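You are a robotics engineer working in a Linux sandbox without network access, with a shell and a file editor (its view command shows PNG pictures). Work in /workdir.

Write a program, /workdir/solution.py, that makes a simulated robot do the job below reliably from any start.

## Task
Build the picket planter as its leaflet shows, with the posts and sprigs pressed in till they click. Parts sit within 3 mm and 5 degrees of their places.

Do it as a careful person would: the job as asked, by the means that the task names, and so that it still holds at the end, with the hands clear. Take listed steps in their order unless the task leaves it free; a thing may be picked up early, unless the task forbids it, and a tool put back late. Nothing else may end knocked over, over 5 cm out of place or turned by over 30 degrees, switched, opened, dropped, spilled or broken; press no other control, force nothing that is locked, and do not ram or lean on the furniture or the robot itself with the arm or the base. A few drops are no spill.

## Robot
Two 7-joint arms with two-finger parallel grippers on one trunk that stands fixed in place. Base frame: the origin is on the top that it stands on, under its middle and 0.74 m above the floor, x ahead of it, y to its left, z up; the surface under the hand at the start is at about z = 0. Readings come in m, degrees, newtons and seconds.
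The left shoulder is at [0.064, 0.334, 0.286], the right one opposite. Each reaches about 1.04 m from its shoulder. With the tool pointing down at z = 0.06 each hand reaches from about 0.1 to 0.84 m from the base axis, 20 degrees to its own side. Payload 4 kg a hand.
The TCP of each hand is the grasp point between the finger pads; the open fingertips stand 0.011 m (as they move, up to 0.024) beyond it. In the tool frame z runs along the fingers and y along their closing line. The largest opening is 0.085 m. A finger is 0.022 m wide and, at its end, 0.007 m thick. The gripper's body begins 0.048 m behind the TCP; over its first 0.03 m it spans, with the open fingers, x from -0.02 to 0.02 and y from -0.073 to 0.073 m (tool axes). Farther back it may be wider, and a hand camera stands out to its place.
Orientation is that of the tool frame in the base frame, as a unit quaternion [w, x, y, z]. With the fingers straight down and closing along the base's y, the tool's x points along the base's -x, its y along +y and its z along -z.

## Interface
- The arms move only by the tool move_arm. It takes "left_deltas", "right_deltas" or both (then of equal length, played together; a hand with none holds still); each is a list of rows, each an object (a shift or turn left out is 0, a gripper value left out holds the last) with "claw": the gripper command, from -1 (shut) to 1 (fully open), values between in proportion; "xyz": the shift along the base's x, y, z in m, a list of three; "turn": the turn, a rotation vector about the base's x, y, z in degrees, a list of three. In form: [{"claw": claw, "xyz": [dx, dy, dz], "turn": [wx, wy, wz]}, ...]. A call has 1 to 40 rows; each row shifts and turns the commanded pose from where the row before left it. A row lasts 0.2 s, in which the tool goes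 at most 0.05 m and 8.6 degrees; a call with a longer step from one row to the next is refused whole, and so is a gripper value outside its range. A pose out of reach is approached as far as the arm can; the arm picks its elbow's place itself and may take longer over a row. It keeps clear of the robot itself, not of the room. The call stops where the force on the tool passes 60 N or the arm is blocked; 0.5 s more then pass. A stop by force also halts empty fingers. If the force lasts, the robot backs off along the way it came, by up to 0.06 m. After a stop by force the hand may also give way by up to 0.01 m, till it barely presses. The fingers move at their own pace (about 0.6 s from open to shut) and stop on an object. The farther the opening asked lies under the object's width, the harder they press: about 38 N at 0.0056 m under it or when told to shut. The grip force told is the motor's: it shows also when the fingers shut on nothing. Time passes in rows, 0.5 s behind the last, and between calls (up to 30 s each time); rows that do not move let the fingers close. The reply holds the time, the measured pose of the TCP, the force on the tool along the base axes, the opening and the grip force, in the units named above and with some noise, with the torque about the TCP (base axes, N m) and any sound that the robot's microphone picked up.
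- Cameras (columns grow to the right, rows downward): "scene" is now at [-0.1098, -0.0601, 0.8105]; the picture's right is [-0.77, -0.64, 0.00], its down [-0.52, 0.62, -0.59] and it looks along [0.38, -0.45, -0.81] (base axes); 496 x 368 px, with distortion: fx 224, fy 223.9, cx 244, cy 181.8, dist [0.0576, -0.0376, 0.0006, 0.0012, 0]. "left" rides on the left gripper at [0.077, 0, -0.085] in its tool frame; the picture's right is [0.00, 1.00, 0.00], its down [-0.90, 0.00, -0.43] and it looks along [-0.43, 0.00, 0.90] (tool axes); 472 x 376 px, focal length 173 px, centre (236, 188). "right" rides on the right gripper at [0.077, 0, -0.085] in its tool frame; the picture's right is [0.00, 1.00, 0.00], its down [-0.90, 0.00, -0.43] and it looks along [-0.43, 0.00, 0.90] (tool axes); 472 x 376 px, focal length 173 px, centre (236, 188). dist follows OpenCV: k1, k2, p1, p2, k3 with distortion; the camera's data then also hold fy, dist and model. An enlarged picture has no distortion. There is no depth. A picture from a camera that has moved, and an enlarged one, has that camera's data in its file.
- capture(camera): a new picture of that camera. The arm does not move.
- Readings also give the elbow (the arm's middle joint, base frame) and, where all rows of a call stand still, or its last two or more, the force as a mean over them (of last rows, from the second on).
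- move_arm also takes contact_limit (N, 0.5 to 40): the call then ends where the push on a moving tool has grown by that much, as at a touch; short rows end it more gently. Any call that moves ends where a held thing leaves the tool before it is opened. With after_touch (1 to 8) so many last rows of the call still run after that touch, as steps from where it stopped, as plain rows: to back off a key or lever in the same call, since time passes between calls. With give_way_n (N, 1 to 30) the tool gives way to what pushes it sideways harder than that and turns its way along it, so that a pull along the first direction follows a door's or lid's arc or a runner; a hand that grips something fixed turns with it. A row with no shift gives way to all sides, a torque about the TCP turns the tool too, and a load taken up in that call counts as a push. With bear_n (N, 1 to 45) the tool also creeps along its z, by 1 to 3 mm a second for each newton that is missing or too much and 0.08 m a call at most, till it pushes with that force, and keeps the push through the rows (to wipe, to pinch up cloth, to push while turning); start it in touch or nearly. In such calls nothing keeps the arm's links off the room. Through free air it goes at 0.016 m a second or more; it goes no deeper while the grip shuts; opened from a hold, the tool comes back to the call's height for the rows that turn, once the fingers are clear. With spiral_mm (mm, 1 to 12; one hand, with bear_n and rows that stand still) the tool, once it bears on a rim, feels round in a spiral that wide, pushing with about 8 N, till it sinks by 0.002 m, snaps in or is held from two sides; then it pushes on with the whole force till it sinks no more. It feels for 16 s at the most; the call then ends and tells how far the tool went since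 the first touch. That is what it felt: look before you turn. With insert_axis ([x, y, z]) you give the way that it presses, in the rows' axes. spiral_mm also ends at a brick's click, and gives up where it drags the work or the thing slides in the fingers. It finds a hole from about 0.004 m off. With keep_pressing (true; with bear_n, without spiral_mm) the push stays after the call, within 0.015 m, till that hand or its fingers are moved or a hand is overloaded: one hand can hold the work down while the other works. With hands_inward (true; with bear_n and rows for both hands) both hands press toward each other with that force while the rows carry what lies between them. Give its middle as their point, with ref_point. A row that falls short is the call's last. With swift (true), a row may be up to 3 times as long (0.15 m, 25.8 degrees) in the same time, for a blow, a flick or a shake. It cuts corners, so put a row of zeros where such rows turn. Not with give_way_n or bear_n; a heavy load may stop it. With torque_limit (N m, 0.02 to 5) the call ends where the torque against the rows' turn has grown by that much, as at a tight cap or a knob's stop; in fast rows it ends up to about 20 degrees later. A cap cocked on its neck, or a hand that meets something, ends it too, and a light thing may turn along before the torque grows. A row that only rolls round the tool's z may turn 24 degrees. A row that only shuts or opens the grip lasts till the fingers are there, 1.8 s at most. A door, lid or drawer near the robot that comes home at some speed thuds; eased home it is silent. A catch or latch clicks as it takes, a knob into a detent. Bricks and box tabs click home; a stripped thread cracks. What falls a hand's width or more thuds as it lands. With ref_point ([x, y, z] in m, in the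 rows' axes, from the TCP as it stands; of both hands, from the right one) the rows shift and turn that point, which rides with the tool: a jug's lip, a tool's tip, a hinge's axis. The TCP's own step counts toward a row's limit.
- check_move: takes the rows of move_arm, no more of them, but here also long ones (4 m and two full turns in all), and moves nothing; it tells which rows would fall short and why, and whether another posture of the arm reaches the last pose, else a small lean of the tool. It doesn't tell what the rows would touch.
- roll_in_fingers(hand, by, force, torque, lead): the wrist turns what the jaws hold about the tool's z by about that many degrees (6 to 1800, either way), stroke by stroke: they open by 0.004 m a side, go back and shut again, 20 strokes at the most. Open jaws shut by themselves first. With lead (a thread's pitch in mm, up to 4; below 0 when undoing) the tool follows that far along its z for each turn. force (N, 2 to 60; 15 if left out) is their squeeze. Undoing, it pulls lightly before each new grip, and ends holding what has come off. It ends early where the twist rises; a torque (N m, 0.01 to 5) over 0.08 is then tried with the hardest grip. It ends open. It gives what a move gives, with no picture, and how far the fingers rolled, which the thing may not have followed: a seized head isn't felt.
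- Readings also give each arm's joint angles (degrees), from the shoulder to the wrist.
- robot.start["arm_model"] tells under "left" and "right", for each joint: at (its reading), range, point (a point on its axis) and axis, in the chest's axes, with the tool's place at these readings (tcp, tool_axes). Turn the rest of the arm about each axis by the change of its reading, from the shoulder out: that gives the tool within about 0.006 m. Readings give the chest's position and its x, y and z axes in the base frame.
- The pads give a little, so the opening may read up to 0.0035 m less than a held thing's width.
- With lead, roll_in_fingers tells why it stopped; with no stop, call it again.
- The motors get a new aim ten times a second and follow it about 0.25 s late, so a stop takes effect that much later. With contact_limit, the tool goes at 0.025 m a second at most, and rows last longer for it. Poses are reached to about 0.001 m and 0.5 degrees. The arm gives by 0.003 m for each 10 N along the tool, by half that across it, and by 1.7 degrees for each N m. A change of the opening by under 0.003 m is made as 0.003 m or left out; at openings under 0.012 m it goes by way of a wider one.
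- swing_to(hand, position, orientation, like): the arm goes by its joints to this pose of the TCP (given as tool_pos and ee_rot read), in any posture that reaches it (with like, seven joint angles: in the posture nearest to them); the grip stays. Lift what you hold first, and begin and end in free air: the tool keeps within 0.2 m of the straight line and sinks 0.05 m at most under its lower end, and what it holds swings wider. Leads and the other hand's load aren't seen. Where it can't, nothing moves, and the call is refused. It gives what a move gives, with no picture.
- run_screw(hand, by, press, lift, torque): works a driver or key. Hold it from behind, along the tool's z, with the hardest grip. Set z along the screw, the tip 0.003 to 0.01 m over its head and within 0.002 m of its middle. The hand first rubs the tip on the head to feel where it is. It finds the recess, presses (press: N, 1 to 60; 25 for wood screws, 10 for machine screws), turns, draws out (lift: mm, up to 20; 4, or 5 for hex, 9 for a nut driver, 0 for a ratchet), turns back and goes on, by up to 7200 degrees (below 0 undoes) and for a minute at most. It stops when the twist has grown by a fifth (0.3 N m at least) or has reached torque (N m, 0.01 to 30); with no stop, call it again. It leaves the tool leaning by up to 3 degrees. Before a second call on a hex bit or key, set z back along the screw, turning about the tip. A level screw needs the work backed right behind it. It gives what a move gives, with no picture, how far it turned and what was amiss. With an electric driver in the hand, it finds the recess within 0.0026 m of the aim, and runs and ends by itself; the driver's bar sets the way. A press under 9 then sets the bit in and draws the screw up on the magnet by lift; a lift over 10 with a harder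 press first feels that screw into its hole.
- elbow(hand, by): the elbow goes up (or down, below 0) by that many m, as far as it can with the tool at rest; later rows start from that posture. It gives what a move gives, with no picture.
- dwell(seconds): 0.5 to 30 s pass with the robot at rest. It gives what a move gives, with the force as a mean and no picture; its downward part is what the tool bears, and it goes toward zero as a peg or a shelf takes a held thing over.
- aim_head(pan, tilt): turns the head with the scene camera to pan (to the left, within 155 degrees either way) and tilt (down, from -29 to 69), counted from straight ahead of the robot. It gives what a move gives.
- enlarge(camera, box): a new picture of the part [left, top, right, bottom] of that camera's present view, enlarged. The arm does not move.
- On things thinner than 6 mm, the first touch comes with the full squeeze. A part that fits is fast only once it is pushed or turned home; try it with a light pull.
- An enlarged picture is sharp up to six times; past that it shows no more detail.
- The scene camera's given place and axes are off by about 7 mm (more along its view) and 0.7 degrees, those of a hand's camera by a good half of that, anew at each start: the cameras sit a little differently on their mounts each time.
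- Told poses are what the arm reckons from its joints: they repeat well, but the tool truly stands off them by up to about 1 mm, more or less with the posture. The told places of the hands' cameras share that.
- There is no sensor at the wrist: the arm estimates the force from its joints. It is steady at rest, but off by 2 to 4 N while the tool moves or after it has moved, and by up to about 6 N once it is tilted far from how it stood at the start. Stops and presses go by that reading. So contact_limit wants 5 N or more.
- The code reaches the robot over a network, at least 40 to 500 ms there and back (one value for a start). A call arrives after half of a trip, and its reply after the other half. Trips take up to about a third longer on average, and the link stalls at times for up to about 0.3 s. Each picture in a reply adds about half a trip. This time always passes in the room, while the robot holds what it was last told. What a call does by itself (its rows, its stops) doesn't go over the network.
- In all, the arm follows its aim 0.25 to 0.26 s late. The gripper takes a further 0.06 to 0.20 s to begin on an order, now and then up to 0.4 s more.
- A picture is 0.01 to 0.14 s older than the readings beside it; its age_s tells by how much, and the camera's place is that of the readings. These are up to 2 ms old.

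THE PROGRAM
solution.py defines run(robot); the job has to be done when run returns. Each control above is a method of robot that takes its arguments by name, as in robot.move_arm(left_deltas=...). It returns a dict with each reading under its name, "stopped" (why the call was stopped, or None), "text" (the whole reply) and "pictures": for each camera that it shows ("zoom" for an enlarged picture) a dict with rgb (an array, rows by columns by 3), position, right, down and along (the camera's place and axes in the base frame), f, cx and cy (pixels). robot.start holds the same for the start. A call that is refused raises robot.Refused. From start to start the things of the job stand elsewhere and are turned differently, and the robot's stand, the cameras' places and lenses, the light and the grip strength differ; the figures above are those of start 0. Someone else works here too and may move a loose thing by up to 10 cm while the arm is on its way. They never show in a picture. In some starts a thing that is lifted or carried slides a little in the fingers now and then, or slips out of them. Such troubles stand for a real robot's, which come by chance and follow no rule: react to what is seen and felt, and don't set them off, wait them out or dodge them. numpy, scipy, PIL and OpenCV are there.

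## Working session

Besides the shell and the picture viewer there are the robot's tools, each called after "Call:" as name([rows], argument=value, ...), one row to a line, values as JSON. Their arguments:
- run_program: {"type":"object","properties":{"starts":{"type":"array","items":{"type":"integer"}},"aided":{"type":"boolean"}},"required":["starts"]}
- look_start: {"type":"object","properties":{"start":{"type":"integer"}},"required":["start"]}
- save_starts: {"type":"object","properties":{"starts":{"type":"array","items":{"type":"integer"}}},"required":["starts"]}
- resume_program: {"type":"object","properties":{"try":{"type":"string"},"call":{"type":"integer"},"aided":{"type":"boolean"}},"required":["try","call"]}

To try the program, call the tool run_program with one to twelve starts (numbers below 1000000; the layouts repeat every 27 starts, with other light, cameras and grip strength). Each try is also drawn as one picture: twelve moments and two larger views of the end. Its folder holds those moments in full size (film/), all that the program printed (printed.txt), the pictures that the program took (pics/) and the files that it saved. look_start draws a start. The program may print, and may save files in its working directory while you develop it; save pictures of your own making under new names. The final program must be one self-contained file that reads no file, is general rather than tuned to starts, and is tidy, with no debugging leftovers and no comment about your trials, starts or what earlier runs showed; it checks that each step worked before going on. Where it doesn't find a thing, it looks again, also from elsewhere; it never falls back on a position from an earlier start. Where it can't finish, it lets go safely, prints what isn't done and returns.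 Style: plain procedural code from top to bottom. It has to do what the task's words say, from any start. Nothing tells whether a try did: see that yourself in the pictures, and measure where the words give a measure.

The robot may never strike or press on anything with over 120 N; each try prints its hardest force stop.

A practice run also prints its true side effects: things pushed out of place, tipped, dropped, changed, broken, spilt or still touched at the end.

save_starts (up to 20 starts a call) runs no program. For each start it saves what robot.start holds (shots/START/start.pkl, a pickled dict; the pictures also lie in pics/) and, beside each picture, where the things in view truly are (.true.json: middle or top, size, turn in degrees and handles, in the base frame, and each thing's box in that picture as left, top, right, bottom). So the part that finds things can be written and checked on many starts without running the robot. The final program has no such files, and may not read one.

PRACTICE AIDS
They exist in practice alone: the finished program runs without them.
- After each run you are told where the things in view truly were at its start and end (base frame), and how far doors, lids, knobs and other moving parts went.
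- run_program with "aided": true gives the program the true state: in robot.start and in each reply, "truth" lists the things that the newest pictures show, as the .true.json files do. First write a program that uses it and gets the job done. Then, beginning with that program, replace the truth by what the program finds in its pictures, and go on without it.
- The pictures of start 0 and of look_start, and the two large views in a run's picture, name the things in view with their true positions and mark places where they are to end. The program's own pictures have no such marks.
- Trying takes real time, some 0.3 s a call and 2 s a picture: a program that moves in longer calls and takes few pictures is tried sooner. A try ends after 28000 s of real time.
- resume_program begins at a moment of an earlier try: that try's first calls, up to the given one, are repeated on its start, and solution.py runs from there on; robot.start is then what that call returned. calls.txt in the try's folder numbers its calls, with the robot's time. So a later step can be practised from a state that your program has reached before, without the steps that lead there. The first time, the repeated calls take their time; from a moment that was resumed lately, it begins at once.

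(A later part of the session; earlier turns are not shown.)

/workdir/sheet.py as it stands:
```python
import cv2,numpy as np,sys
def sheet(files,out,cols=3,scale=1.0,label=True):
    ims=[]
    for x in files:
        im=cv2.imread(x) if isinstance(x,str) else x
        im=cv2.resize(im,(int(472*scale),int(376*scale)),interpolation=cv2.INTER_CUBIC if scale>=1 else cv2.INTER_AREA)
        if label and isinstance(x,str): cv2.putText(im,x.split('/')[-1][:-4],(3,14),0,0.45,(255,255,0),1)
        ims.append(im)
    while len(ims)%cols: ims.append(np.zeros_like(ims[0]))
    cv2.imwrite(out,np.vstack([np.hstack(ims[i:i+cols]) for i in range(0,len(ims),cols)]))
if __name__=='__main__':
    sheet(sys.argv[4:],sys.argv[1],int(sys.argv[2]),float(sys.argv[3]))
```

View /workdir/v/a.png

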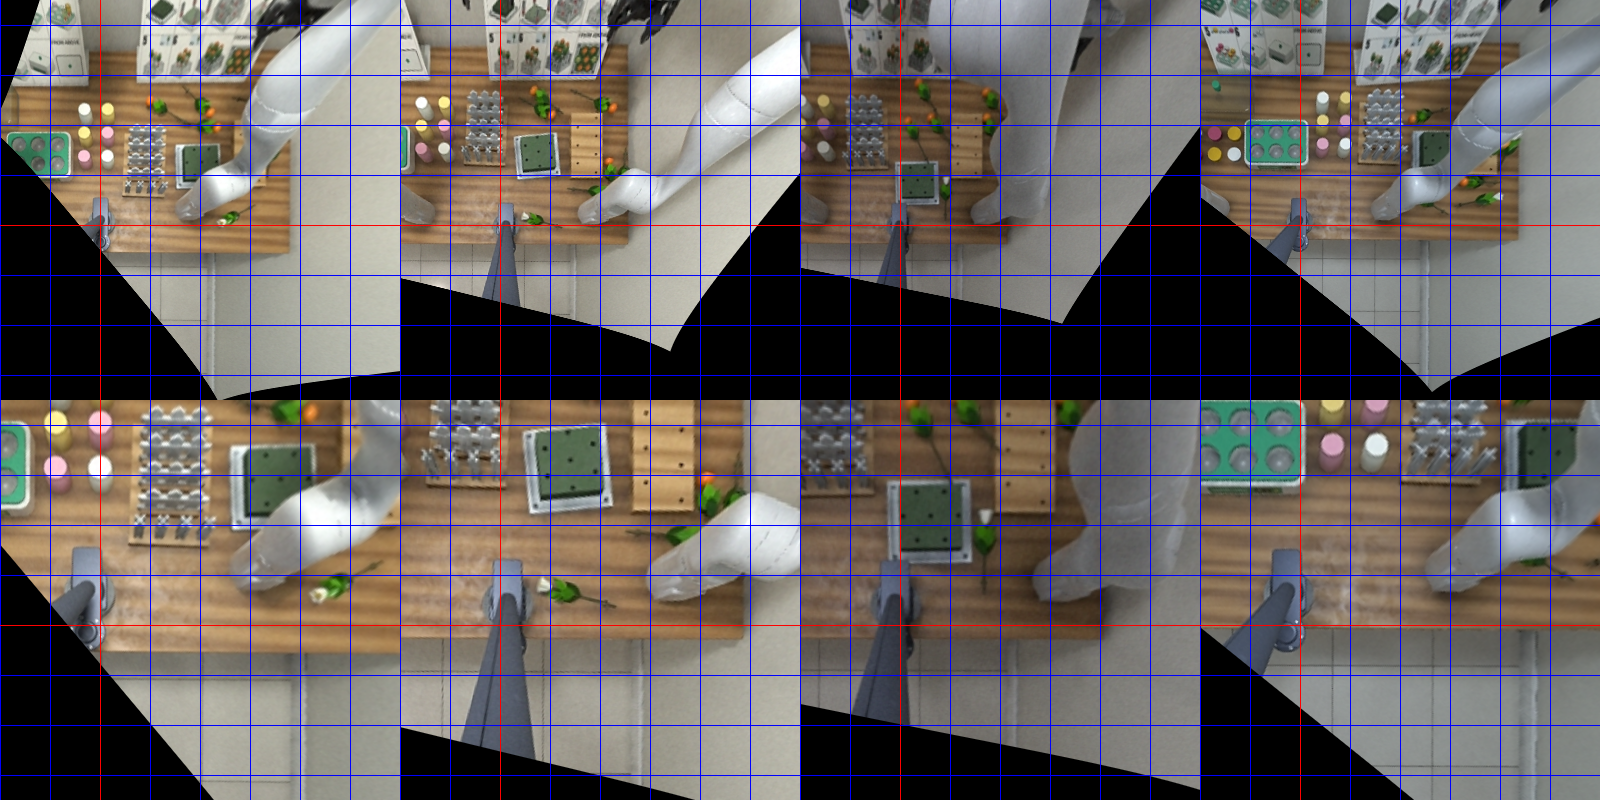

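```bash
mkdir -p /workdir/parts /workdir/exp; cd /workdir; cat > parts/00_head.py <<'E'
"""Builds the picket planter: four posts, four fence panels, then seven sprigs."""
import itertools

import cv2
import numpy as np
from scipy import ndimage
from scipy.optimize import least_squares
from scipy.spatial import ConvexHull
from scipy.spatial.transform import Rotation

HANDS = ("left", "right")
OTHER = {"left": "right", "right": "left"}
X, Y, Z = np.eye(3)
DOWN = np.diag([-1.0, 1.0, -1.0])


class Trouble(Exception):
    """A step did not work; the message says what was seen or felt."""


# ---------------------------------------------------------------- poses (4 x 4 matrices)

def unit(v):
    v = np.asarray(v, float)
    return v / np.maximum(np.linalg.norm(v, axis=-1, keepdims=True), 1e-12)


def pose(place=(0, 0, 0), rot=np.eye(3)):
    out = np.eye(4)
    out[:3, :3], out[:3, 3] = rot, place
    return out


def turn(axis, degrees):
    return Rotation.from_rotvec(np.multiply(axis, degrees), degrees=True).as_matrix()


def turned(axis, degrees):
    return pose(rot=turn(axis, degrees))


def inverse(frame):
    return pose(-frame[:3, :3].T @ frame[:3, 3], frame[:3, :3].T)


def carry(frame, points):
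    return np.asarray(points, float) @ frame[:3, :3].T + frame[:3, 3]


def shifted(frame, by):
    return pose(frame[:3, 3] + by, frame[:3, :3])


def nudged(frame, step):
    """The frame, shifted (m) and turned (rad) about its own axes."""
    return frame @ pose(step[:3], Rotation.from_rotvec(step[3:]).as_matrix())


def rotation_between(rot_from, rot_to):
    return Rotation.from_matrix(rot_to @ rot_from.T).as_rotvec(degrees=True)


def axes_along(z, x_hint):
    z = unit(z)
    if np.linalg.norm(np.cross(z, x_hint)) < 1e-3:
        x_hint = np.roll(x_hint, 1)
    y = unit(np.cross(z, x_hint))
    return np.column_stack([np.cross(y, z), y, z])


def heading(vector):
    return np.degrees(np.arctan2(vector[1], vector[0]))


def angle_between(a, b):
    return np.degrees(np.arccos(np.clip(unit(a) @ unit(b), -1, 1)))

E
cat > parts/10_kin.py <<'E'

# ---------------------------------------------------------------- arm kinematics

def read_arm(model, chest):
    """The arm's model, brought to the posture with all joints at zero."""
    arm = {"points": np.array(model["point"]) + chest, "axes": unit(model["axis"]),
           "tool": pose(np.array(model["tcp"]) + chest, Rotation.from_matrix(np.array(model["tool_axes"]).T).as_matrix()),
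           "low": np.array(model["range"])[:, 0], "high": np.array(model["range"])[:, 1]}
    tool, points, axes = forward(arm, -np.array([model["at"]]))
    arm.update(tool=tool[0], points=points[0], axes=axes[0])
    return arm


def forward(arm, joints):
    """Tool poses, joint points and joint axes for rows of joint angles."""
    angles = np.radians(joints)
    count = len(angles)
    rot, shift = np.tile(np.eye(3), (count, 1, 1)), np.zeros((count, 3))
    points, axes = np.empty((count, 7, 3)), np.empty((count, 7, 3))
    sine, versine = np.sin(angles), 1 - np.cos(angles)
    for j, (point, (x, y, z)) in enumerate(zip(arm["points"], arm["axes"])):
        points[:, j], axes[:, j] = rot @ point + shift, rot @ arm["axes"][j]
        cross = np.array([[0, -z, y], [z, 0, -x], [-y, x, 0]])
        rot = rot @ (np.eye(3) + sine[:, j, None, None] * cross + versine[:, j, None, None] * (cross @ cross))
        shift = points[:, j] - rot @ point
    tool = np.tile(np.eye(4), (count, 1, 1))
    tool[:, :3, :3], tool[:, :3, 3] = rot @ arm["tool"][:3, :3], rot @ arm["tool"][:3, 3] + shift
    return tool, points, axes


def settle(arm, joints, targets, rounds=4):
    """The nearest joint angles that give the target poses, and which rows got there."""
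    joints = np.array(joints, float)
    for k in range(rounds + 1):
        tool, points, axes = forward(arm, joints)
        twist = 0.5 * np.cross(tool[:, :3, :3], targets[..., :3, :3], axisa=-2, axisb=-2).sum(-2)
        error = np.hstack([targets[..., :3, 3] - tool[:, :3, 3], 0.3 * twist])
        if k == rounds:
            return joints, np.linalg.norm(error, axis=1) < 4e-4
        slopes = np.concatenate([np.cross(axes, tool[:, None, :3, 3] - points), 0.3 * axes], axis=2)
        weights = np.linalg.solve(slopes.transpose(0, 2, 1) @ slopes + 1e-5 * np.eye(6), error[..., None])
        joints += np.clip(np.degrees(slopes @ weights)[..., 0], -15, 15)


def spin_matrices(axis, angles):
    return Rotation.from_rotvec(np.outer(angles, axis)).as_matrix()


def postures(arm, target, swivels=24):
    """Joint angles that reach a pose: the elbow all round its circle, with both shoulder and wrist flips."""
    points = arm["points"]
    shoulder = np.array([points[0, 0], points[0, 1], points[1, 2]])
    upper, fore = points[3, 2] - points[1, 2], points[5, 2] - points[3, 2]
    span = target[:3, 3] - (arm["tool"][2, 3] - points[5, 2]) * target[:3, 2] - shoulder
    length = np.linalg.norm(span)
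    if not upper - fore + 0.1 < length < upper + fore - 0.001:
        return np.empty((0, 7))
    along = (upper ** 2 - fore ** 2 + length ** 2) / (2 * length)
    frame = axes_along(span, Z)
    around = np.arange(swivels) * 2 * np.pi / swivels
    ring = np.sqrt(upper ** 2 - along ** 2) * np.column_stack([np.cos(around), np.sin(around)])
    elbow = np.column_stack([ring, np.full(swivels, along)]) @ frame.T
    q1, q2 = np.arctan2(elbow[:, 1], elbow[:, 0]), np.arccos(np.clip(elbow[:, 2] / upper, -1, 1))
    rot = spin_matrices(Z, q1) @ spin_matrices(Y, q2)
    forearm = np.einsum("nji,nj->ni", rot, span - elbow)
    q3, q4 = np.arctan2(forearm[:, 1], forearm[:, 0]), np.arccos(np.clip(forearm[:, 2] / fore, -1, 1))
    rot = rot @ spin_matrices(Z, q3) @ spin_matrices(Y, q4)
    wrist = rot.transpose(0, 2, 1) @ target[:3, :3] @ arm["tool"][:3, :3].T
    q5, q6 = np.arctan2(wrist[:, 1, 2], wrist[:, 0, 2]), np.arccos(np.clip(wrist[:, 2, 2], -1, 1))
    q7 = np.arctan2(wrist[:, 2, 1], -wrist[:, 2, 0])
    joints = np.degrees(np.column_stack([q1, q2, q3, q4, q5, q6, q7]))
    joints = np.vstack([joints, joints * [1, 1, 1, 1, 1, -1, 1] + [0, 0, 0, 0, 180, 0, 180]])
    joints = np.vstack([joints, joints * [1, -1, 1, 1, 1, 1, 1] + [180, 0, 180, 0, 0, 0, 0]])
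    joints = (joints * np.sign(arm["axes"].sum(1)) + 180) % 360 - 180
    joints = joints[joint_room(arm, joints) > 0]
    joints, reached = settle(arm, joints, target)
    return joints[reached & (joint_room(arm, joints) > 0)]


def joint_room(arm, joints):
    """Degrees left to the nearest joint limit."""
    return np.minimum(joints - arm["low"], arm["high"] - joints).min(-1)

E
cat > build.sh <<'E'
#!/bin/bash
# usage: build.sh [experiment file]
cd /workdir
cat parts/*.py > lib.py
if [ -n "$1" ]; then cat lib.py "$@" > solution.py; else cp lib.py solution.py; fi
python3 -m py_compile solution.py
E
chmod +x build.sh; ./build.sh
cat > t_kin.py <<'E'
from lib import *
import pickle,time
np.set_printoptions(precision=1,suppress=True,linewidth=150)
d=pickle.load(open('shots/0/start.pkl','rb'))
for h in HANDS:
    arm=read_arm(d['arm_model'][h],np.array(d['chest position']))
    T=pose(d[h+'_tool_pos'],DOWN)
    t=time.time();q=postures(arm,T);print(time.time()-t,len(q),d[h+'_joint angles'])
    print(q[:6])
E
python3 t_kin.py
cat > exp/e1.py <<'E'

def run(robot):
    st=dict(robot.start)
    arms={h:read_arm(st['arm_model'][h],np.array(st['chest position'])) for h in HANDS}
    def quat(T):
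        q=Rotation.from_matrix(T[:3,:3]).as_quat(); return [q[3],q[0],q[1],q[2]]
    def show(tag,h,r):
        st.update(r); print(tag,r['stopped'],r['time'],r[h+'_tool_pos'],r[h+'_joint angles'],r[h+'_elbow'],r[h+'_contact_force'])
    def swing(h,q):
        T=forward(arms[h],np.array([q],float))[0][0]
        try:
            r=robot.swing_to(hand=h,position=list(T[:3,3]),orientation=quat(T),like=list(map(float,q)))
        except robot.Refused as e:
            print('refused',e); return
        print('want',np.round(q,1),T[:3,3].round(4)); show('swing',h,r); return r
    def pick(h,T,k=0):
        q=postures(arms[h],T); q=q[joint_room(arms[h],q)>10]
        e=forward(arms[h],q)[1][:,3]
        c=np.abs(q-st[h+'_joint angles']).sum(1)/1000+np.abs(e[:,2]-(e[:,2].max()-k))
        return q[np.argmin(c)]
    def mv(h,d,n=1,**k):
        r=robot.move_arm(**{h+'_deltas':[{'xyz':list(np.array(d)/n)}]*n},**k); show('move %s'%(d,),h,r); return r
    r=swing('left',pick('left',pose([0.4,0.15,0.35],DOWN))); print(r['text'])
    swing('left',pick('left',pose([0.4,0.15,0.35],DOWN),0.2))
    for i in range(2):
        mv('left',[0,0,-0.05],3); mv('left',[0,0,0.05],3)
    for i in range(3): mv('left',[0,0,0])
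    for i in range(5): mv('left',[0.0005,0,0])
    show('dwell','left',robot.dwell(seconds=1))
    print(robot.check_move(left_deltas=[{'xyz':[-0.25,-0.45,-0.2]}])['text'])
    print(robot.check_move(left_deltas=[{'xyz':[-0.25,-0.2,-0.2]}])['text'])
    # look at the right gripper from the left camera
    swing('right',pick('right',pose([0.38,-0.25,0.30],DOWN)))
    Rl=axes_along([0,-np.cos(np.radians(25.5)),np.sin(np.radians(25.5))],Z)
    swing('left',pick('left',pose([0.36,0.05,0.42],Rl)))
    robot.capture(camera='left')
    robot.enlarge(camera='left',box=[120,70,352,255])
    robot.move_arm(right_deltas=[{'turn':[0,0,-15]}]*6)
    robot.enlarge(camera='left',box=[120,70,352,255])
    r=robot.move_arm(right_deltas=[{'claw':-0.3}]); print(r['text'])
    robot.enlarge(camera='left',box=[120,70,352,255])
    r=robot.move_arm(right_deltas=[{'claw':-0.86}]); print(r['right_opening'])
    robot.enlarge(camera='left',box=[120,70,352,255])
    for c in (-1,-0.8,-0.6,-0.4,0,0.4,0.8,1):
        r=robot.move_arm(right_deltas=[{'claw':c}]); print(c,r['right_opening'],r['right_grasp_force'],r['time'])
    robot.move_arm(right_deltas=[{'turn':[0,0,15]}]*6)
    # look at the pole and the right arm's foot
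    swing('left',pick('left',pose([0.2,0.2,0.3],axes_along([-0.4,-0.9,-0.1],Z))))
    robot.capture(camera='left')
    swing('left',pick('left',pose([0.35,-0.05,0.3],axes_along([-0.8,-0.5,-0.4],Z))))
    robot.capture(camera='left')
E
./build.sh exp/e1.py
```

```text
0.001965045928955078 41 [47.3, 31.3, 12.9, 54.3, -6.6, 95.0, 143.0]
[[ 41.1  31.4   0.   53.8  -0.   94.8 138.9]
 [ 52.   31.9  23.   54.4 -12.   95.7 146.6]
 [ 61.2  34.5  44.2  55.  -23.5  98.1 154. ]
 [ 67.5  38.9  62.8  55.3 -34.8 102.  160.9]
 [ 70.9  44.3  79.1  55.5 -45.9 107.3 167. ]
 [ 71.9  50.3  93.7  55.6 -56.9 113.7 172.2]]
0.0016665458679199219 48 [23.4, 17.4, 57.6, 99.5, -15.5, 71.5, -142.1]
[[ -20.3   12.7    0.1   98.1   -0.    69.2 -159.6]
 [ -54.7   18.1  -45.3   96.9   13.5   70.7 -173.7]
 [ -67.5   26.7  -69.    96.6   25.8   74.8  173.5]
 [ -71.    35.8  -83.4   96.5   36.1   80.9  162.6]
 [ -70.7   45.   -94.5   96.5   44.9   88.6  152.9]
 [ -68.1   54.1 -104.5   96.5   52.4   97.7  144.3]]
```

Call:
run_program(starts=[0], aided=true)

```text
start 0: the program ran to its end; ended at 43 s after 40 calls; force stops 0; side effects: none; picture: runs/007_start0/film.png
truly, at the start (base frame, m): planter base middle [0.22, -0.368, 0.026], turned -88.0 degrees; fence panel middle [0.177, -0.16, 0.053], turned -92.0 degrees; fence panel middle [0.227, -0.162, 0.053], turned -92.0 degrees; fence panel middle [0.277, -0.163, 0.053], turned -92.0 degrees; fence panel middle [0.327, -0.165, 0.053], turned -92.0 degrees; corner post middle [0.124, -0.095, 0.058], turned -92.0 degrees; corner post middle [0.122, -0.137, 0.058], turned -92.0 degrees; corner post middle [0.121, -0.179, 0.058], turned -92.0 degrees; corner post middle [0.12, -0.221, 0.058], turned -92.0 degrees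; tall mandarin sprig middle [0.426, -0.255, 0.017], turned 169.0 degrees; blossom sprig middle [0.24, -0.643, 0.018], turned 85.0 degrees; blossom sprig middle [0.035, -0.521, 0.018], turned -148.0 degrees; short mandarin sprig middle [0.373, -0.368, 0.025], turned -14.0 degrees; short mandarin sprig middle [0.374, -0.663, 0.025], turned 57.0 degrees; short mandarin sprig middle [0.458, -0.57, 0.025], turned -17.0 degrees; short mandarin sprig middle [0.465, -0.361, 0.025], turned -48.0 degrees
truly, at the end (base frame, m): planter base middle [0.22, -0.368, 0.026], turned -88.0 degrees; fence panel middle [0.177, -0.16, 0.053], turned -92.0 degrees; fence panel middle [0.227, -0.162, 0.053], turned -92.0 degrees; fence panel middle [0.277, -0.163, 0.053], turned -92.0 degrees; fence panel middle [0.327, -0.165, 0.053], turned -92.0 degrees; corner post middle [0.124, -0.095, 0.058], turned -92.0 degrees; corner post middle [0.122, -0.137, 0.058], turned -92.0 degrees; corner post middle [0.121, -0.179, 0.058], turned -92.0 degrees; corner post middle [0.12, -0.221, 0.058], turned -92.0 degrees; tall mandarin sprig middle [0.426, -0.255, 0.017], turned 169.0 degrees; blossom sprig middle [0.24, -0.643, 0.018], turned 85.0 degrees; blossom sprig middle [0.035, -0.521, 0.018], turned -148.0 degrees; short mandarin sprig middle [0.373, -0.368, 0.025], turned -14.0 degrees; short mandarin sprig middle [0.374, -0.663, 0.025], turned 57.0 degrees; short mandarin sprig middle [0.458, -0.57, 0.025], turned -17.0 degrees; short mandarin sprig middle [0.465, -0.361, 0.025], turned -48.0 degrees
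1.2, -2.8]
move [0.0005, 0, 0] None 12.6 [0.4009, 0.1499, 0.3499] [25.2, 10.2, -3.1, 87.3, 0.6, 82.5, 151.7] [0.129, 0.303, 0.7] [-1.0, -1.1, -2.8]
move [0.0005, 0, 0] None 13.4 [0.4017, 0.1504, 0.3497] [25.1, 10.2, -3.0, 87.2, 0.6, 82.5, 151.8] [0.13, 0.3031, 0.6999] [-1.3, -1.6, -3.2]
move [0.0005, 0, 0] None 14.2 [0.4024, 0.1496, 0.3498] [25.2, 10.4, -3.0, 87.1, 0.6, 82.5, 151.8] [0.1312, 0.303, 0.7001] [-1.2, -1.0, -2.4]
dwell None 15.8 [0.4023, 0.1497, 0.3498] [25.2, 10.3, -3.0, 87.1, 0.6, 82.5, 151.8] [0.13, 0.3031, 0.6999] [-1.3, -0.8, -2.4]
left hand would fall short: row 1 (row 1: the arm would meet the other arm; short by 0.079 m and 0.0 degrees; no clear posture reaches the last pose from here; it does with the tool turned by [-30.0, 0.0, 0.0] degrees about the base axes)
every row is in reach
want [  83.9   29.2  103.6  105.3  -28.5   83.1 -154.6] [ 0.38 -0.25  0.3 ]
swing None 19.4 [0.3803, -0.2497, 0.2999] [83.0, 30.6, 104.2, 105.0, -29.5, 84.3, -153.3] [0.1001, -0.114, 0.6451] [1.5, -1.0, -1.7]
refused it found no way there; nothing moved
time: 22.9
left_tool_pos: [0.4023, 0.1497, 0.3498]
left_ee_rot: [0.001, 0.0, 1.0, 0.0]
left_contact_force: [-1.4, -0.9, -2.4]
left_mean force: [-1.39, -0.96, -2.41]
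left_moment: [0.06, -0.33, 0.06]
left_opening: 0.0852
left_grasp_force: 0.1
left_joint angles: [25.2, 10.3, -3.0, 87.1, 0.6, 82.5, 151.8]
left_elbow: [0.13, 0.3031, 0.6999]
right_tool_pos: [0.3794, -0.2515, 0.2993]
right_ee_rot: [0.002, 0.493, 0.87, 0.003]
right_contact_force: [1.4, -0.8, 0.3]
right_mean force: [1.37, -0.78, 0.44]
right_moment: [0.2, 0.36, 0.08]
right_opening: 0.0304
right_grasp_force: 0.0
right_joint angles: [62.3, 63.7, 132.1, 105.5, -48.9, 117.4, -175.2]
right_elbow: [0.2499, -0.0021, 0.4679]
right joints allow a turn about the tool's z of: [0.0, -360.0]
chest position: [-0.0, -0.0, 0.2858]
chest axes: [[1.0, 0.0, 0.0], [0.0, 1.0, 0.0], [0.0, 0.0, 1.0]]
head pan, tilt: [-50.1, 53.7]
0.0068
-1 0.0 31.0 25.4
-0.8 0.008 0.2 26.6
-0.6 0.0168 0.0 27.6
-0.4 0.026 0.1 28.8
0 0.0428 0.1 29.9
0.4 0.06 0.1 31.1
0.8 0.0768 0.0 32.1
1 0.0848 0.0 33.1
want [-48.9  36.8 -25.6 132.4 -34.6  86.3 159.9] [0.2 0.2 0.3]
swing None 39.2 [0.1996, 0.1995, 0.3003] [-49.6, 36.9, -26.5, 132.5, -34.6, 86.0, 159.6] [0.218, 0.525, 0.6241] [-1.6, -2.4, -5.2]
want [ 13.2  48.4 -19.8  72.5 -41.9  98.  125.2] [ 0.35 -0.05  0.3 ]
swing None 42.9 [0.3498, -0.0507, 0.3001] [12.7, 48.5, -20.7, 72.5, -41.5, 97.5, 124.7] [0.3671, 0.267, 0.5659] [-0.8, -0.7, -1.8]
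```

```bash
cd /workdir; grep -E '^(want|swing|move|dwell)' runs/007_start0/printed.txt | head -20; python3 sheet.py v/a.png 2 1.5 $(ls runs/007_start0/pics/*left.png | tail -2)
```

```text
want [ 2.780e+01  1.000e+01  1.000e-01  8.740e+01 -0.000e+00  8.260e+01
swing None 2.2 [0.4, 0.1504, 0.3495] [26.5, 9.9, -1.3, 87.7, 0.2, 82.2, 152.2] [0.127, 0.3031, 0.7001] [0.1, -0.8, -2.3]
want [ 2.780e+01  1.000e+01  1.000e-01  8.740e+01 -0.000e+00  8.260e+01
swing None 3.0 [0.4002, 0.1499, 0.3497] [26.6, 9.9, -1.3, 87.7, 0.3, 82.2, 152.0] [0.127, 0.3031, 0.7001] [0.4, -0.6, -1.7]
move [0, 0, -0.05] None 4.2 [0.4005, 0.1501, 0.2995] [26.2, 11.5, -1.9, 95.0, 0.4, 73.5, 151.9] [0.138, 0.2979, 0.698] [-1.8, 0.0, -1.7]
move [0, 0, 0.05] None 5.4 [0.3999, 0.1502, 0.3501] [25.9, 10.0, -2.2, 87.5, 0.4, 82.4, 151.9] [0.128, 0.3028, 0.7] [-2.4, -1.3, -3.5]
move [0, 0, -0.05] None 6.6 [0.3998, 0.1499, 0.2997] [25.5, 11.5, -2.8, 95.0, 0.6, 73.5, 151.6] [0.138, 0.2992, 0.698] [-1.7, -1.4, -1.8]
move [0, 0, 0.05] None 7.8 [0.3995, 0.1501, 0.3504] [25.2, 9.9, -3.1, 87.5, 0.6, 82.5, 151.6] [0.1279, 0.3041, 0.7] [-0.1, -1.2, -4.3]
move [0, 0, 0] None 8.6 [0.3995, 0.1501, 0.3499] [25.3, 10.0, -3.1, 87.5, 0.6, 82.5, 151.6] [0.1279, 0.3041, 0.7] [0.0, -1.2, -4.1]
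move [0, 0, 0] None 9.4 [0.3995, 0.15, 0.3499] [25.3, 10.0, -3.1, 87.5, 0.6, 82.4, 151.6] [0.1279, 0.3041, 0.7] [-0.2, -1.2, -4.3]
move [0, 0, 0] None 10.2 [0.3995, 0.1501, 0.3499] [25.3, 10.0, -3.1, 87.5, 0.6, 82.4, 151.6] [0.1279, 0.3041, 0.7] [-0.2, -1.2, -3.9]
move [0.0005, 0, 0] None 10.9 [0.401, 0.1499, 0.3499] [25.2, 10.2, -3.1, 87.3, 0.6, 82.5, 151.7] [0.129, 0.303, 0.7] [-0.9, -1.2, -2.9]
move [0.0005, 0, 0] None 11.8 [0.4008, 0.1499, 0.3499] [25.2, 10.2, -3.1, 87.3, 0.6, 82.5, 151.7] [0.129, 0.303, 0.7] [-0.9, -1.2, -2.8]
move [0.0005, 0, 0] None 12.6 [0.4009, 0.1499, 0.3499] [25.2, 10.2, -3.1, 87.3, 0.6, 82.5, 151.7] [0.129, 0.303, 0.7] [-1.0, -1.1, -2.8]
move [0.0005, 0, 0] None 13.4 [0.4017, 0.1504, 0.3497] [25.1, 10.2, -3.0, 87.2, 0.6, 82.5, 151.8] [0.13, 0.3031, 0.6999] [-1.3, -1.6, -3.2]
move [0.0005, 0, 0] None 14.2 [0.4024, 0.1496, 0.3498] [25.2, 10.4, -3.0, 87.1, 0.6, 82.5, 151.8] [0.1312, 0.303, 0.7001] [-1.2, -1.0, -2.4]
dwell None 15.8 [0.4023, 0.1497, 0.3498] [25.2, 10.3, -3.0, 87.1, 0.6, 82.5, 151.8] [0.13, 0.3031, 0.6999] [-1.3, -0.8, -2.4]
want [  83.9   29.2  103.6  105.3  -28.5   83.1 -154.6] [ 0.38 -0.25  0.3 ]
swing None 19.4 [0.3803, -0.2497, 0.2999] [83.0, 30.6, 104.2, 105.0, -29.5, 84.3, -153.3] [0.1001, -0.114, 0.6451] [1.5, -1.0, -1.7]
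want [-48.9  36.8 -25.6 132.4 -34.6  86.3 159.9] [0.2 0.2 0.3]
```

View /workdir/v/a.png

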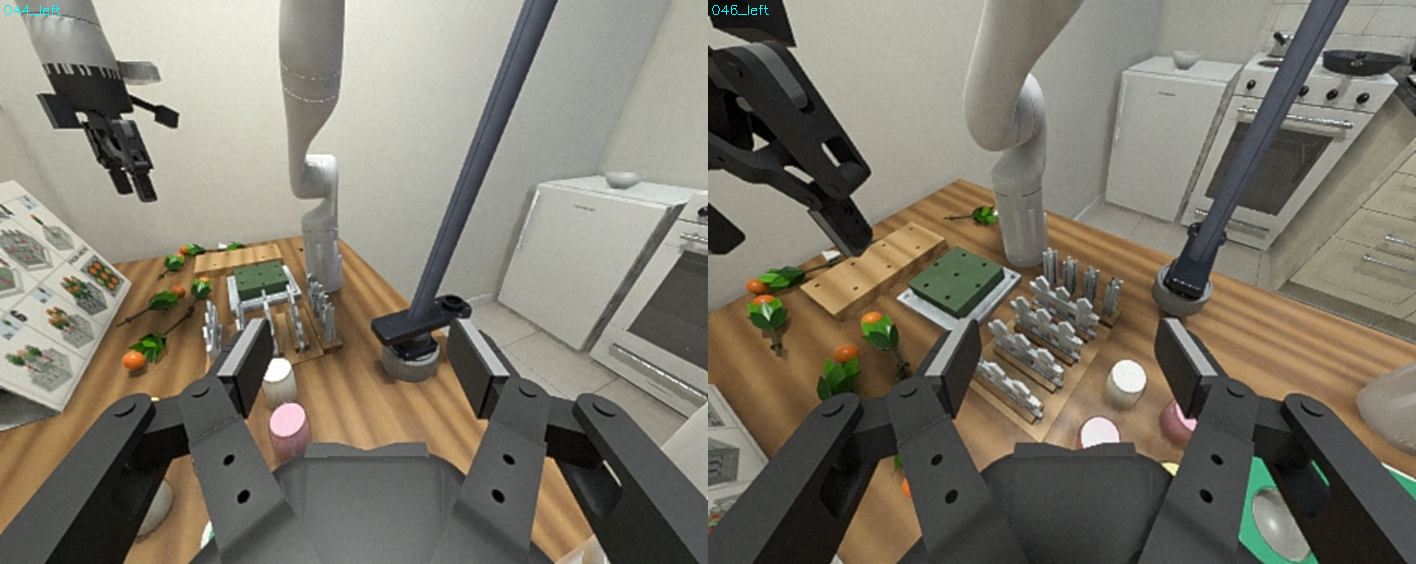

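```bash
cd /workdir; cat > exp/e2.py <<'E'

def run(robot):
    st=dict(robot.start)
    arms={h:read_arm(st['arm_model'][h],np.array(st['chest position'])) for h in HANDS}
    def quat(T):
        q=Rotation.from_matrix(T[:3,:3]).as_quat(); return [q[3],q[0],q[1],q[2]]
    def show(tag,h,r):
        st.update(r); print(tag,r['stopped'],r[h+'_tool_pos'],r[h+'_ee_rot'],r[h+'_joint angles'],r[h+'_opening'])
    def swing(h,q):
        T=forward(arms[h],np.array([q],float))[0][0]
        try:
            r=robot.swing_to(hand=h,position=list(T[:3,3]),orientation=quat(T),like=list(map(float,q)))
        except robot.Refused as e:
            print('refused',e); return
        show('swing',h,r); return r
    def pick(h,T,k=0):
        q=postures(arms[h],T); q=q[joint_room(arms[h],q)>4]
        e=forward(arms[h],q)[1][:,3]
        c=np.abs(q-st[h+'_joint angles']).sum(1)/3000+np.abs(e[:,2]-(e[:,2].max()-k))
        return q[np.argmin(c)]
    swing('right',pick('right',pose([0.40,-0.40,0.25],DOWN)))
    Rl=axes_along([0,-np.cos(np.radians(25.5)),np.sin(np.radians(25.5))],Z)
    swing('left',pick('left',pose([0.40,0.05,0.33],Rl)))
    robot.capture(camera='left')
    B=[176,130,296,226]
    robot.enlarge(camera='left',box=B)
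    show('t','right',robot.move_arm(right_deltas=[{'turn':[0,0,15]}]*6))
    robot.enlarge(camera='left',box=B)
    show('t','right',robot.move_arm(right_deltas=[{'claw':-0.3}]))
    robot.enlarge(camera='left',box=B)
    show('t','right',robot.move_arm(right_deltas=[{'claw':-0.86}]))
    robot.enlarge(camera='left',box=B)
E
./build.sh exp/e2.py
```

```text
(no output)
```

Call:
run_program(starts=[0], aided=true)

```text
start 0: the program ran to its end; ended at 7 s after 10 calls; force stops 0; side effects: none; picture: runs/008_start0/film.png
truly, at the start (base frame, m): planter base middle [0.22, -0.368, 0.026], turned -88.0 degrees; fence panel middle [0.177, -0.16, 0.053], turned -92.0 degrees; fence panel middle [0.227, -0.162, 0.053], turned -92.0 degrees; fence panel middle [0.277, -0.163, 0.053], turned -92.0 degrees; fence panel middle [0.327, -0.165, 0.053], turned -92.0 degrees; corner post middle [0.124, -0.095, 0.058], turned -92.0 degrees; corner post middle [0.122, -0.137, 0.058], turned -92.0 degrees; corner post middle [0.121, -0.179, 0.058], turned -92.0 degrees; corner post middle [0.12, -0.221, 0.058], turned -92.0 degrees; tall mandarin sprig middle [0.426, -0.255, 0.017], turned 169.0 degrees; blossom sprig middle [0.24, -0.643, 0.018], turned 85.0 degrees; blossom sprig middle [0.035, -0.521, 0.018], turned -148.0 degrees; short mandarin sprig middle [0.373, -0.368, 0.025], turned -14.0 degrees; short mandarin sprig middle [0.374, -0.663, 0.025], turned 57.0 degrees; short mandarin sprig middle [0.458, -0.57, 0.025], turned -17.0 degrees; short mandarin sprig middle [0.465, -0.361, 0.025], turned -48.0 degrees
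truly, at the end (base frame, m): planter base middle [0.22, -0.368, 0.026], turned -88.0 degrees; fence panel middle [0.177, -0.16, 0.053], turned -92.0 degrees; fence panel middle [0.227, -0.162, 0.053], turned -92.0 degrees; fence panel middle [0.277, -0.163, 0.053], turned -92.0 degrees; fence panel middle [0.327, -0.165, 0.053], turned -92.0 degrees; corner post middle [0.124, -0.095, 0.058], turned -92.0 degrees; corner post middle [0.122, -0.137, 0.058], turned -92.0 degrees; corner post middle [0.121, -0.179, 0.058], turned -92.0 degrees; corner post middle [0.12, -0.221, 0.058], turned -92.0 degrees; tall mandarin sprig middle [0.426, -0.255, 0.017], turned 169.0 degrees; blossom sprig middle [0.035, -0.521, 0.018], turned -148.0 degrees; short mandarin sprig middle [0.373, -0.368, 0.025], turned -14.0 degrees; short mandarin sprig middle [0.458, -0.57, 0.025], turned -17.0 degrees; short mandarin sprig middle [0.465, -0.361, 0.025], turned -48.0 degrees; planter leaflet middle [0.627, -0.34, 0.143], turned -90.0 degrees; sprig holder middle [0.265, -0.56, 0.014], turned -90.0 degrees
swing None [0.3997, -0.4002, 0.2502] [0.001, 0.0, 1.0, 0.0] [35.6, 12.3, 57.3, 109.2, -11.5, 64.5, -153.9] 0.0852
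refused it found no way there; nothing moved
t None [0.4, -0.3997, 0.25] [-0.002, 0.71, -0.705, 0.001] [-17.5, 9.2, -6.4, 107.6, 1.0, 63.0, -78.9] 0.0852
t None [0.3998, -0.4, 0.25] [0.001, 0.708, -0.706, 0.001] [-17.2, 9.3, -6.2, 107.5, 1.2, 63.2, -79.4] 0.0292
t None [0.3998, -0.4, 0.25] [0.001, 0.708, -0.706, 0.001] [-17.2, 9.3, -6.2, 107.5, 1.2, 63.2, -79.4] 0.0068
```

```bash
cd /workdir; cat > exp/patch.py <<'E'
s=open('exp/e2.py').read()
s=s.replace("""    swing('left',pick('left',pose([0.40,0.05,0.33],Rl)))""","""    q1=pick('left',pose([0.40,0.05,0.36],Rl)); q0=np.array(st['left_joint angles']); print(q0,q1)
    print(forward(arms['left'],np.linspace(q0,q1,7))[0][:,:3,3].round(3))
    for q in np.linspace(q0,q1,5)[1:]: swing('left',q)""").replace("B=[176,130,296,226]","B=[176,150,296,246]")
open('exp/e2.py','w').write(s)
E
python3 exp/patch.py; ./build.sh exp/e2.py
```

```text
(no output)
```

Call:
run_program(starts=[0], aided=true)

```text
start 0: the program ran to its end; ended at 13 s after 13 calls; force stops 2, the hardest at 75 N; side effects: km leaflet is still touched; picture: runs/009_start0/film.png
truly, at the start (base frame, m): planter base middle [0.22, -0.368, 0.026], turned -88.0 degrees; fence panel middle [0.177, -0.16, 0.053], turned -92.0 degrees; fence panel middle [0.227, -0.162, 0.053], turned -92.0 degrees; fence panel middle [0.277, -0.163, 0.053], turned -92.0 degrees; fence panel middle [0.327, -0.165, 0.053], turned -92.0 degrees; corner post middle [0.124, -0.095, 0.058], turned -92.0 degrees; corner post middle [0.122, -0.137, 0.058], turned -92.0 degrees; corner post middle [0.121, -0.179, 0.058], turned -92.0 degrees; corner post middle [0.12, -0.221, 0.058], turned -92.0 degrees; tall mandarin sprig middle [0.426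, -0.255, 0.017], turned 169.0 degrees; blossom sprig middle [0.24, -0.643, 0.018], turned 85.0 degrees; blossom sprig middle [0.035, -0.521, 0.018], turned -148.0 degrees; short mandarin sprig middle [0.373, -0.368, 0.025], turned -14.0 degrees; short mandarin sprig middle [0.374, -0.663, 0.025], turned 57.0 degrees; short mandarin sprig middle [0.458, -0.57, 0.025], turned -17.0 degrees; short mandarin sprig middle [0.465, -0.361, 0.025], turned -48.0 degrees
truly, at the end (base frame, m): planter base middle [0.22, -0.368, 0.026], turned -88.0 degrees; fence panel middle [0.177, -0.16, 0.053], turned -92.0 degrees; fence panel middle [0.227, -0.162, 0.053], turned -92.0 degrees; fence panel middle [0.277, -0.163, 0.053], turned -92.0 degrees; fence panel middle [0.327, -0.165, 0.053], turned -92.0 degrees; corner post middle [0.124, -0.095, 0.058], turned -92.0 degrees; corner post middle [0.122, -0.137, 0.058], turned -92.0 degrees; corner post middle [0.121, -0.179, 0.058], turned -92.0 degrees; corner post middle [0.12, -0.221, 0.058], turned -92.0 degrees; tall mandarin sprig middle [0.426, -0.255, 0.017], turned 169.0 degrees; blossom sprig middle [0.035, -0.521, 0.018], turned -148.0 degrees; short mandarin sprig middle [0.373, -0.368, 0.025], turned -14.0 degrees; short mandarin sprig middle [0.458, -0.57, 0.025], turned -17.0 degrees; short mandarin sprig middle [0.465, -0.361, 0.025], turned -48.0 degrees; planter leaflet middle [0.627, -0.34, 0.143], turned -90.0 degrees; kefir maker leaflet middle [0.646, 0.271, 0.15], turned -90.0 degrees
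swing None [0.3997, -0.4002, 0.2502] [0.001, 0.0, 1.0, 0.0] [35.6, 12.3, 57.3, 109.2, -11.5, 64.5, -153.9] 0.0852
[ 47.3  31.3  12.9  54.3  -6.6  95.  143. ] [ -13.41289734   54.9424561   -18.11556835  125.77389876   92.41495704
 -100.79858048   -1.37985116]
[[ 0.46  -0.02   0.362]
 [ 0.633  0.042  0.279]
 [ 0.742  0.087  0.224]
 [ 0.765  0.073  0.176]
 [ 0.686  0.021  0.154]
 [ 0.539 -0.01   0.213]
 [ 0.4    0.05   0.36 ]]
swing None [0.6768, 0.0451, 0.258] [0.255, -0.262, 0.928, -0.074] [33.8, 35.2, 3.9, 74.5, 18.5, 44.9, 107.1] 0.0844
swing stopped (left hand): the force on the tool passed its limit at 73 N (the readings are from after the stop); the commanded pose is now the measured one [0.6746, 0.0461, 0.2576] [0.264, -0.263, 0.925, -0.076] [33.4, 34.6, 2.4, 76.2, 21.6, 43.6, 104.2] 0.0844
swing stopped (left hand): the force on the tool passed its limit at 75 N (the readings are from after the stop); the commanded pose is now the measured one [0.673, 0.0443, 0.2569] [0.291, -0.262, 0.916, -0.085] [33.8, 33.4, 1.1, 80.4, 28.5, 39.1, 97.0] 0.0852
refused it found no way there; nothing moved
t None [0.4002, -0.4006, 0.2503] [0.001, 0.708, -0.706, -0.001] [-17.1, 9.4, -6.0, 107.3, 1.1, 63.4, -79.2] 0.0852
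t None [0.4005, -0.4006, 0.2504] [0.0, 0.708, -0.706, 0.0] [-16.9, 9.4, -5.9, 107.3, 1.1, 63.4, -79.2] 0.0292
t None [0.4005, -0.4006, 0.2504] [0.0, 0.708, -0.706, 0.0] [-16.9, 9.4, -5.9, 107.4, 1.1, 63.4, -79.2] 0.0068
```

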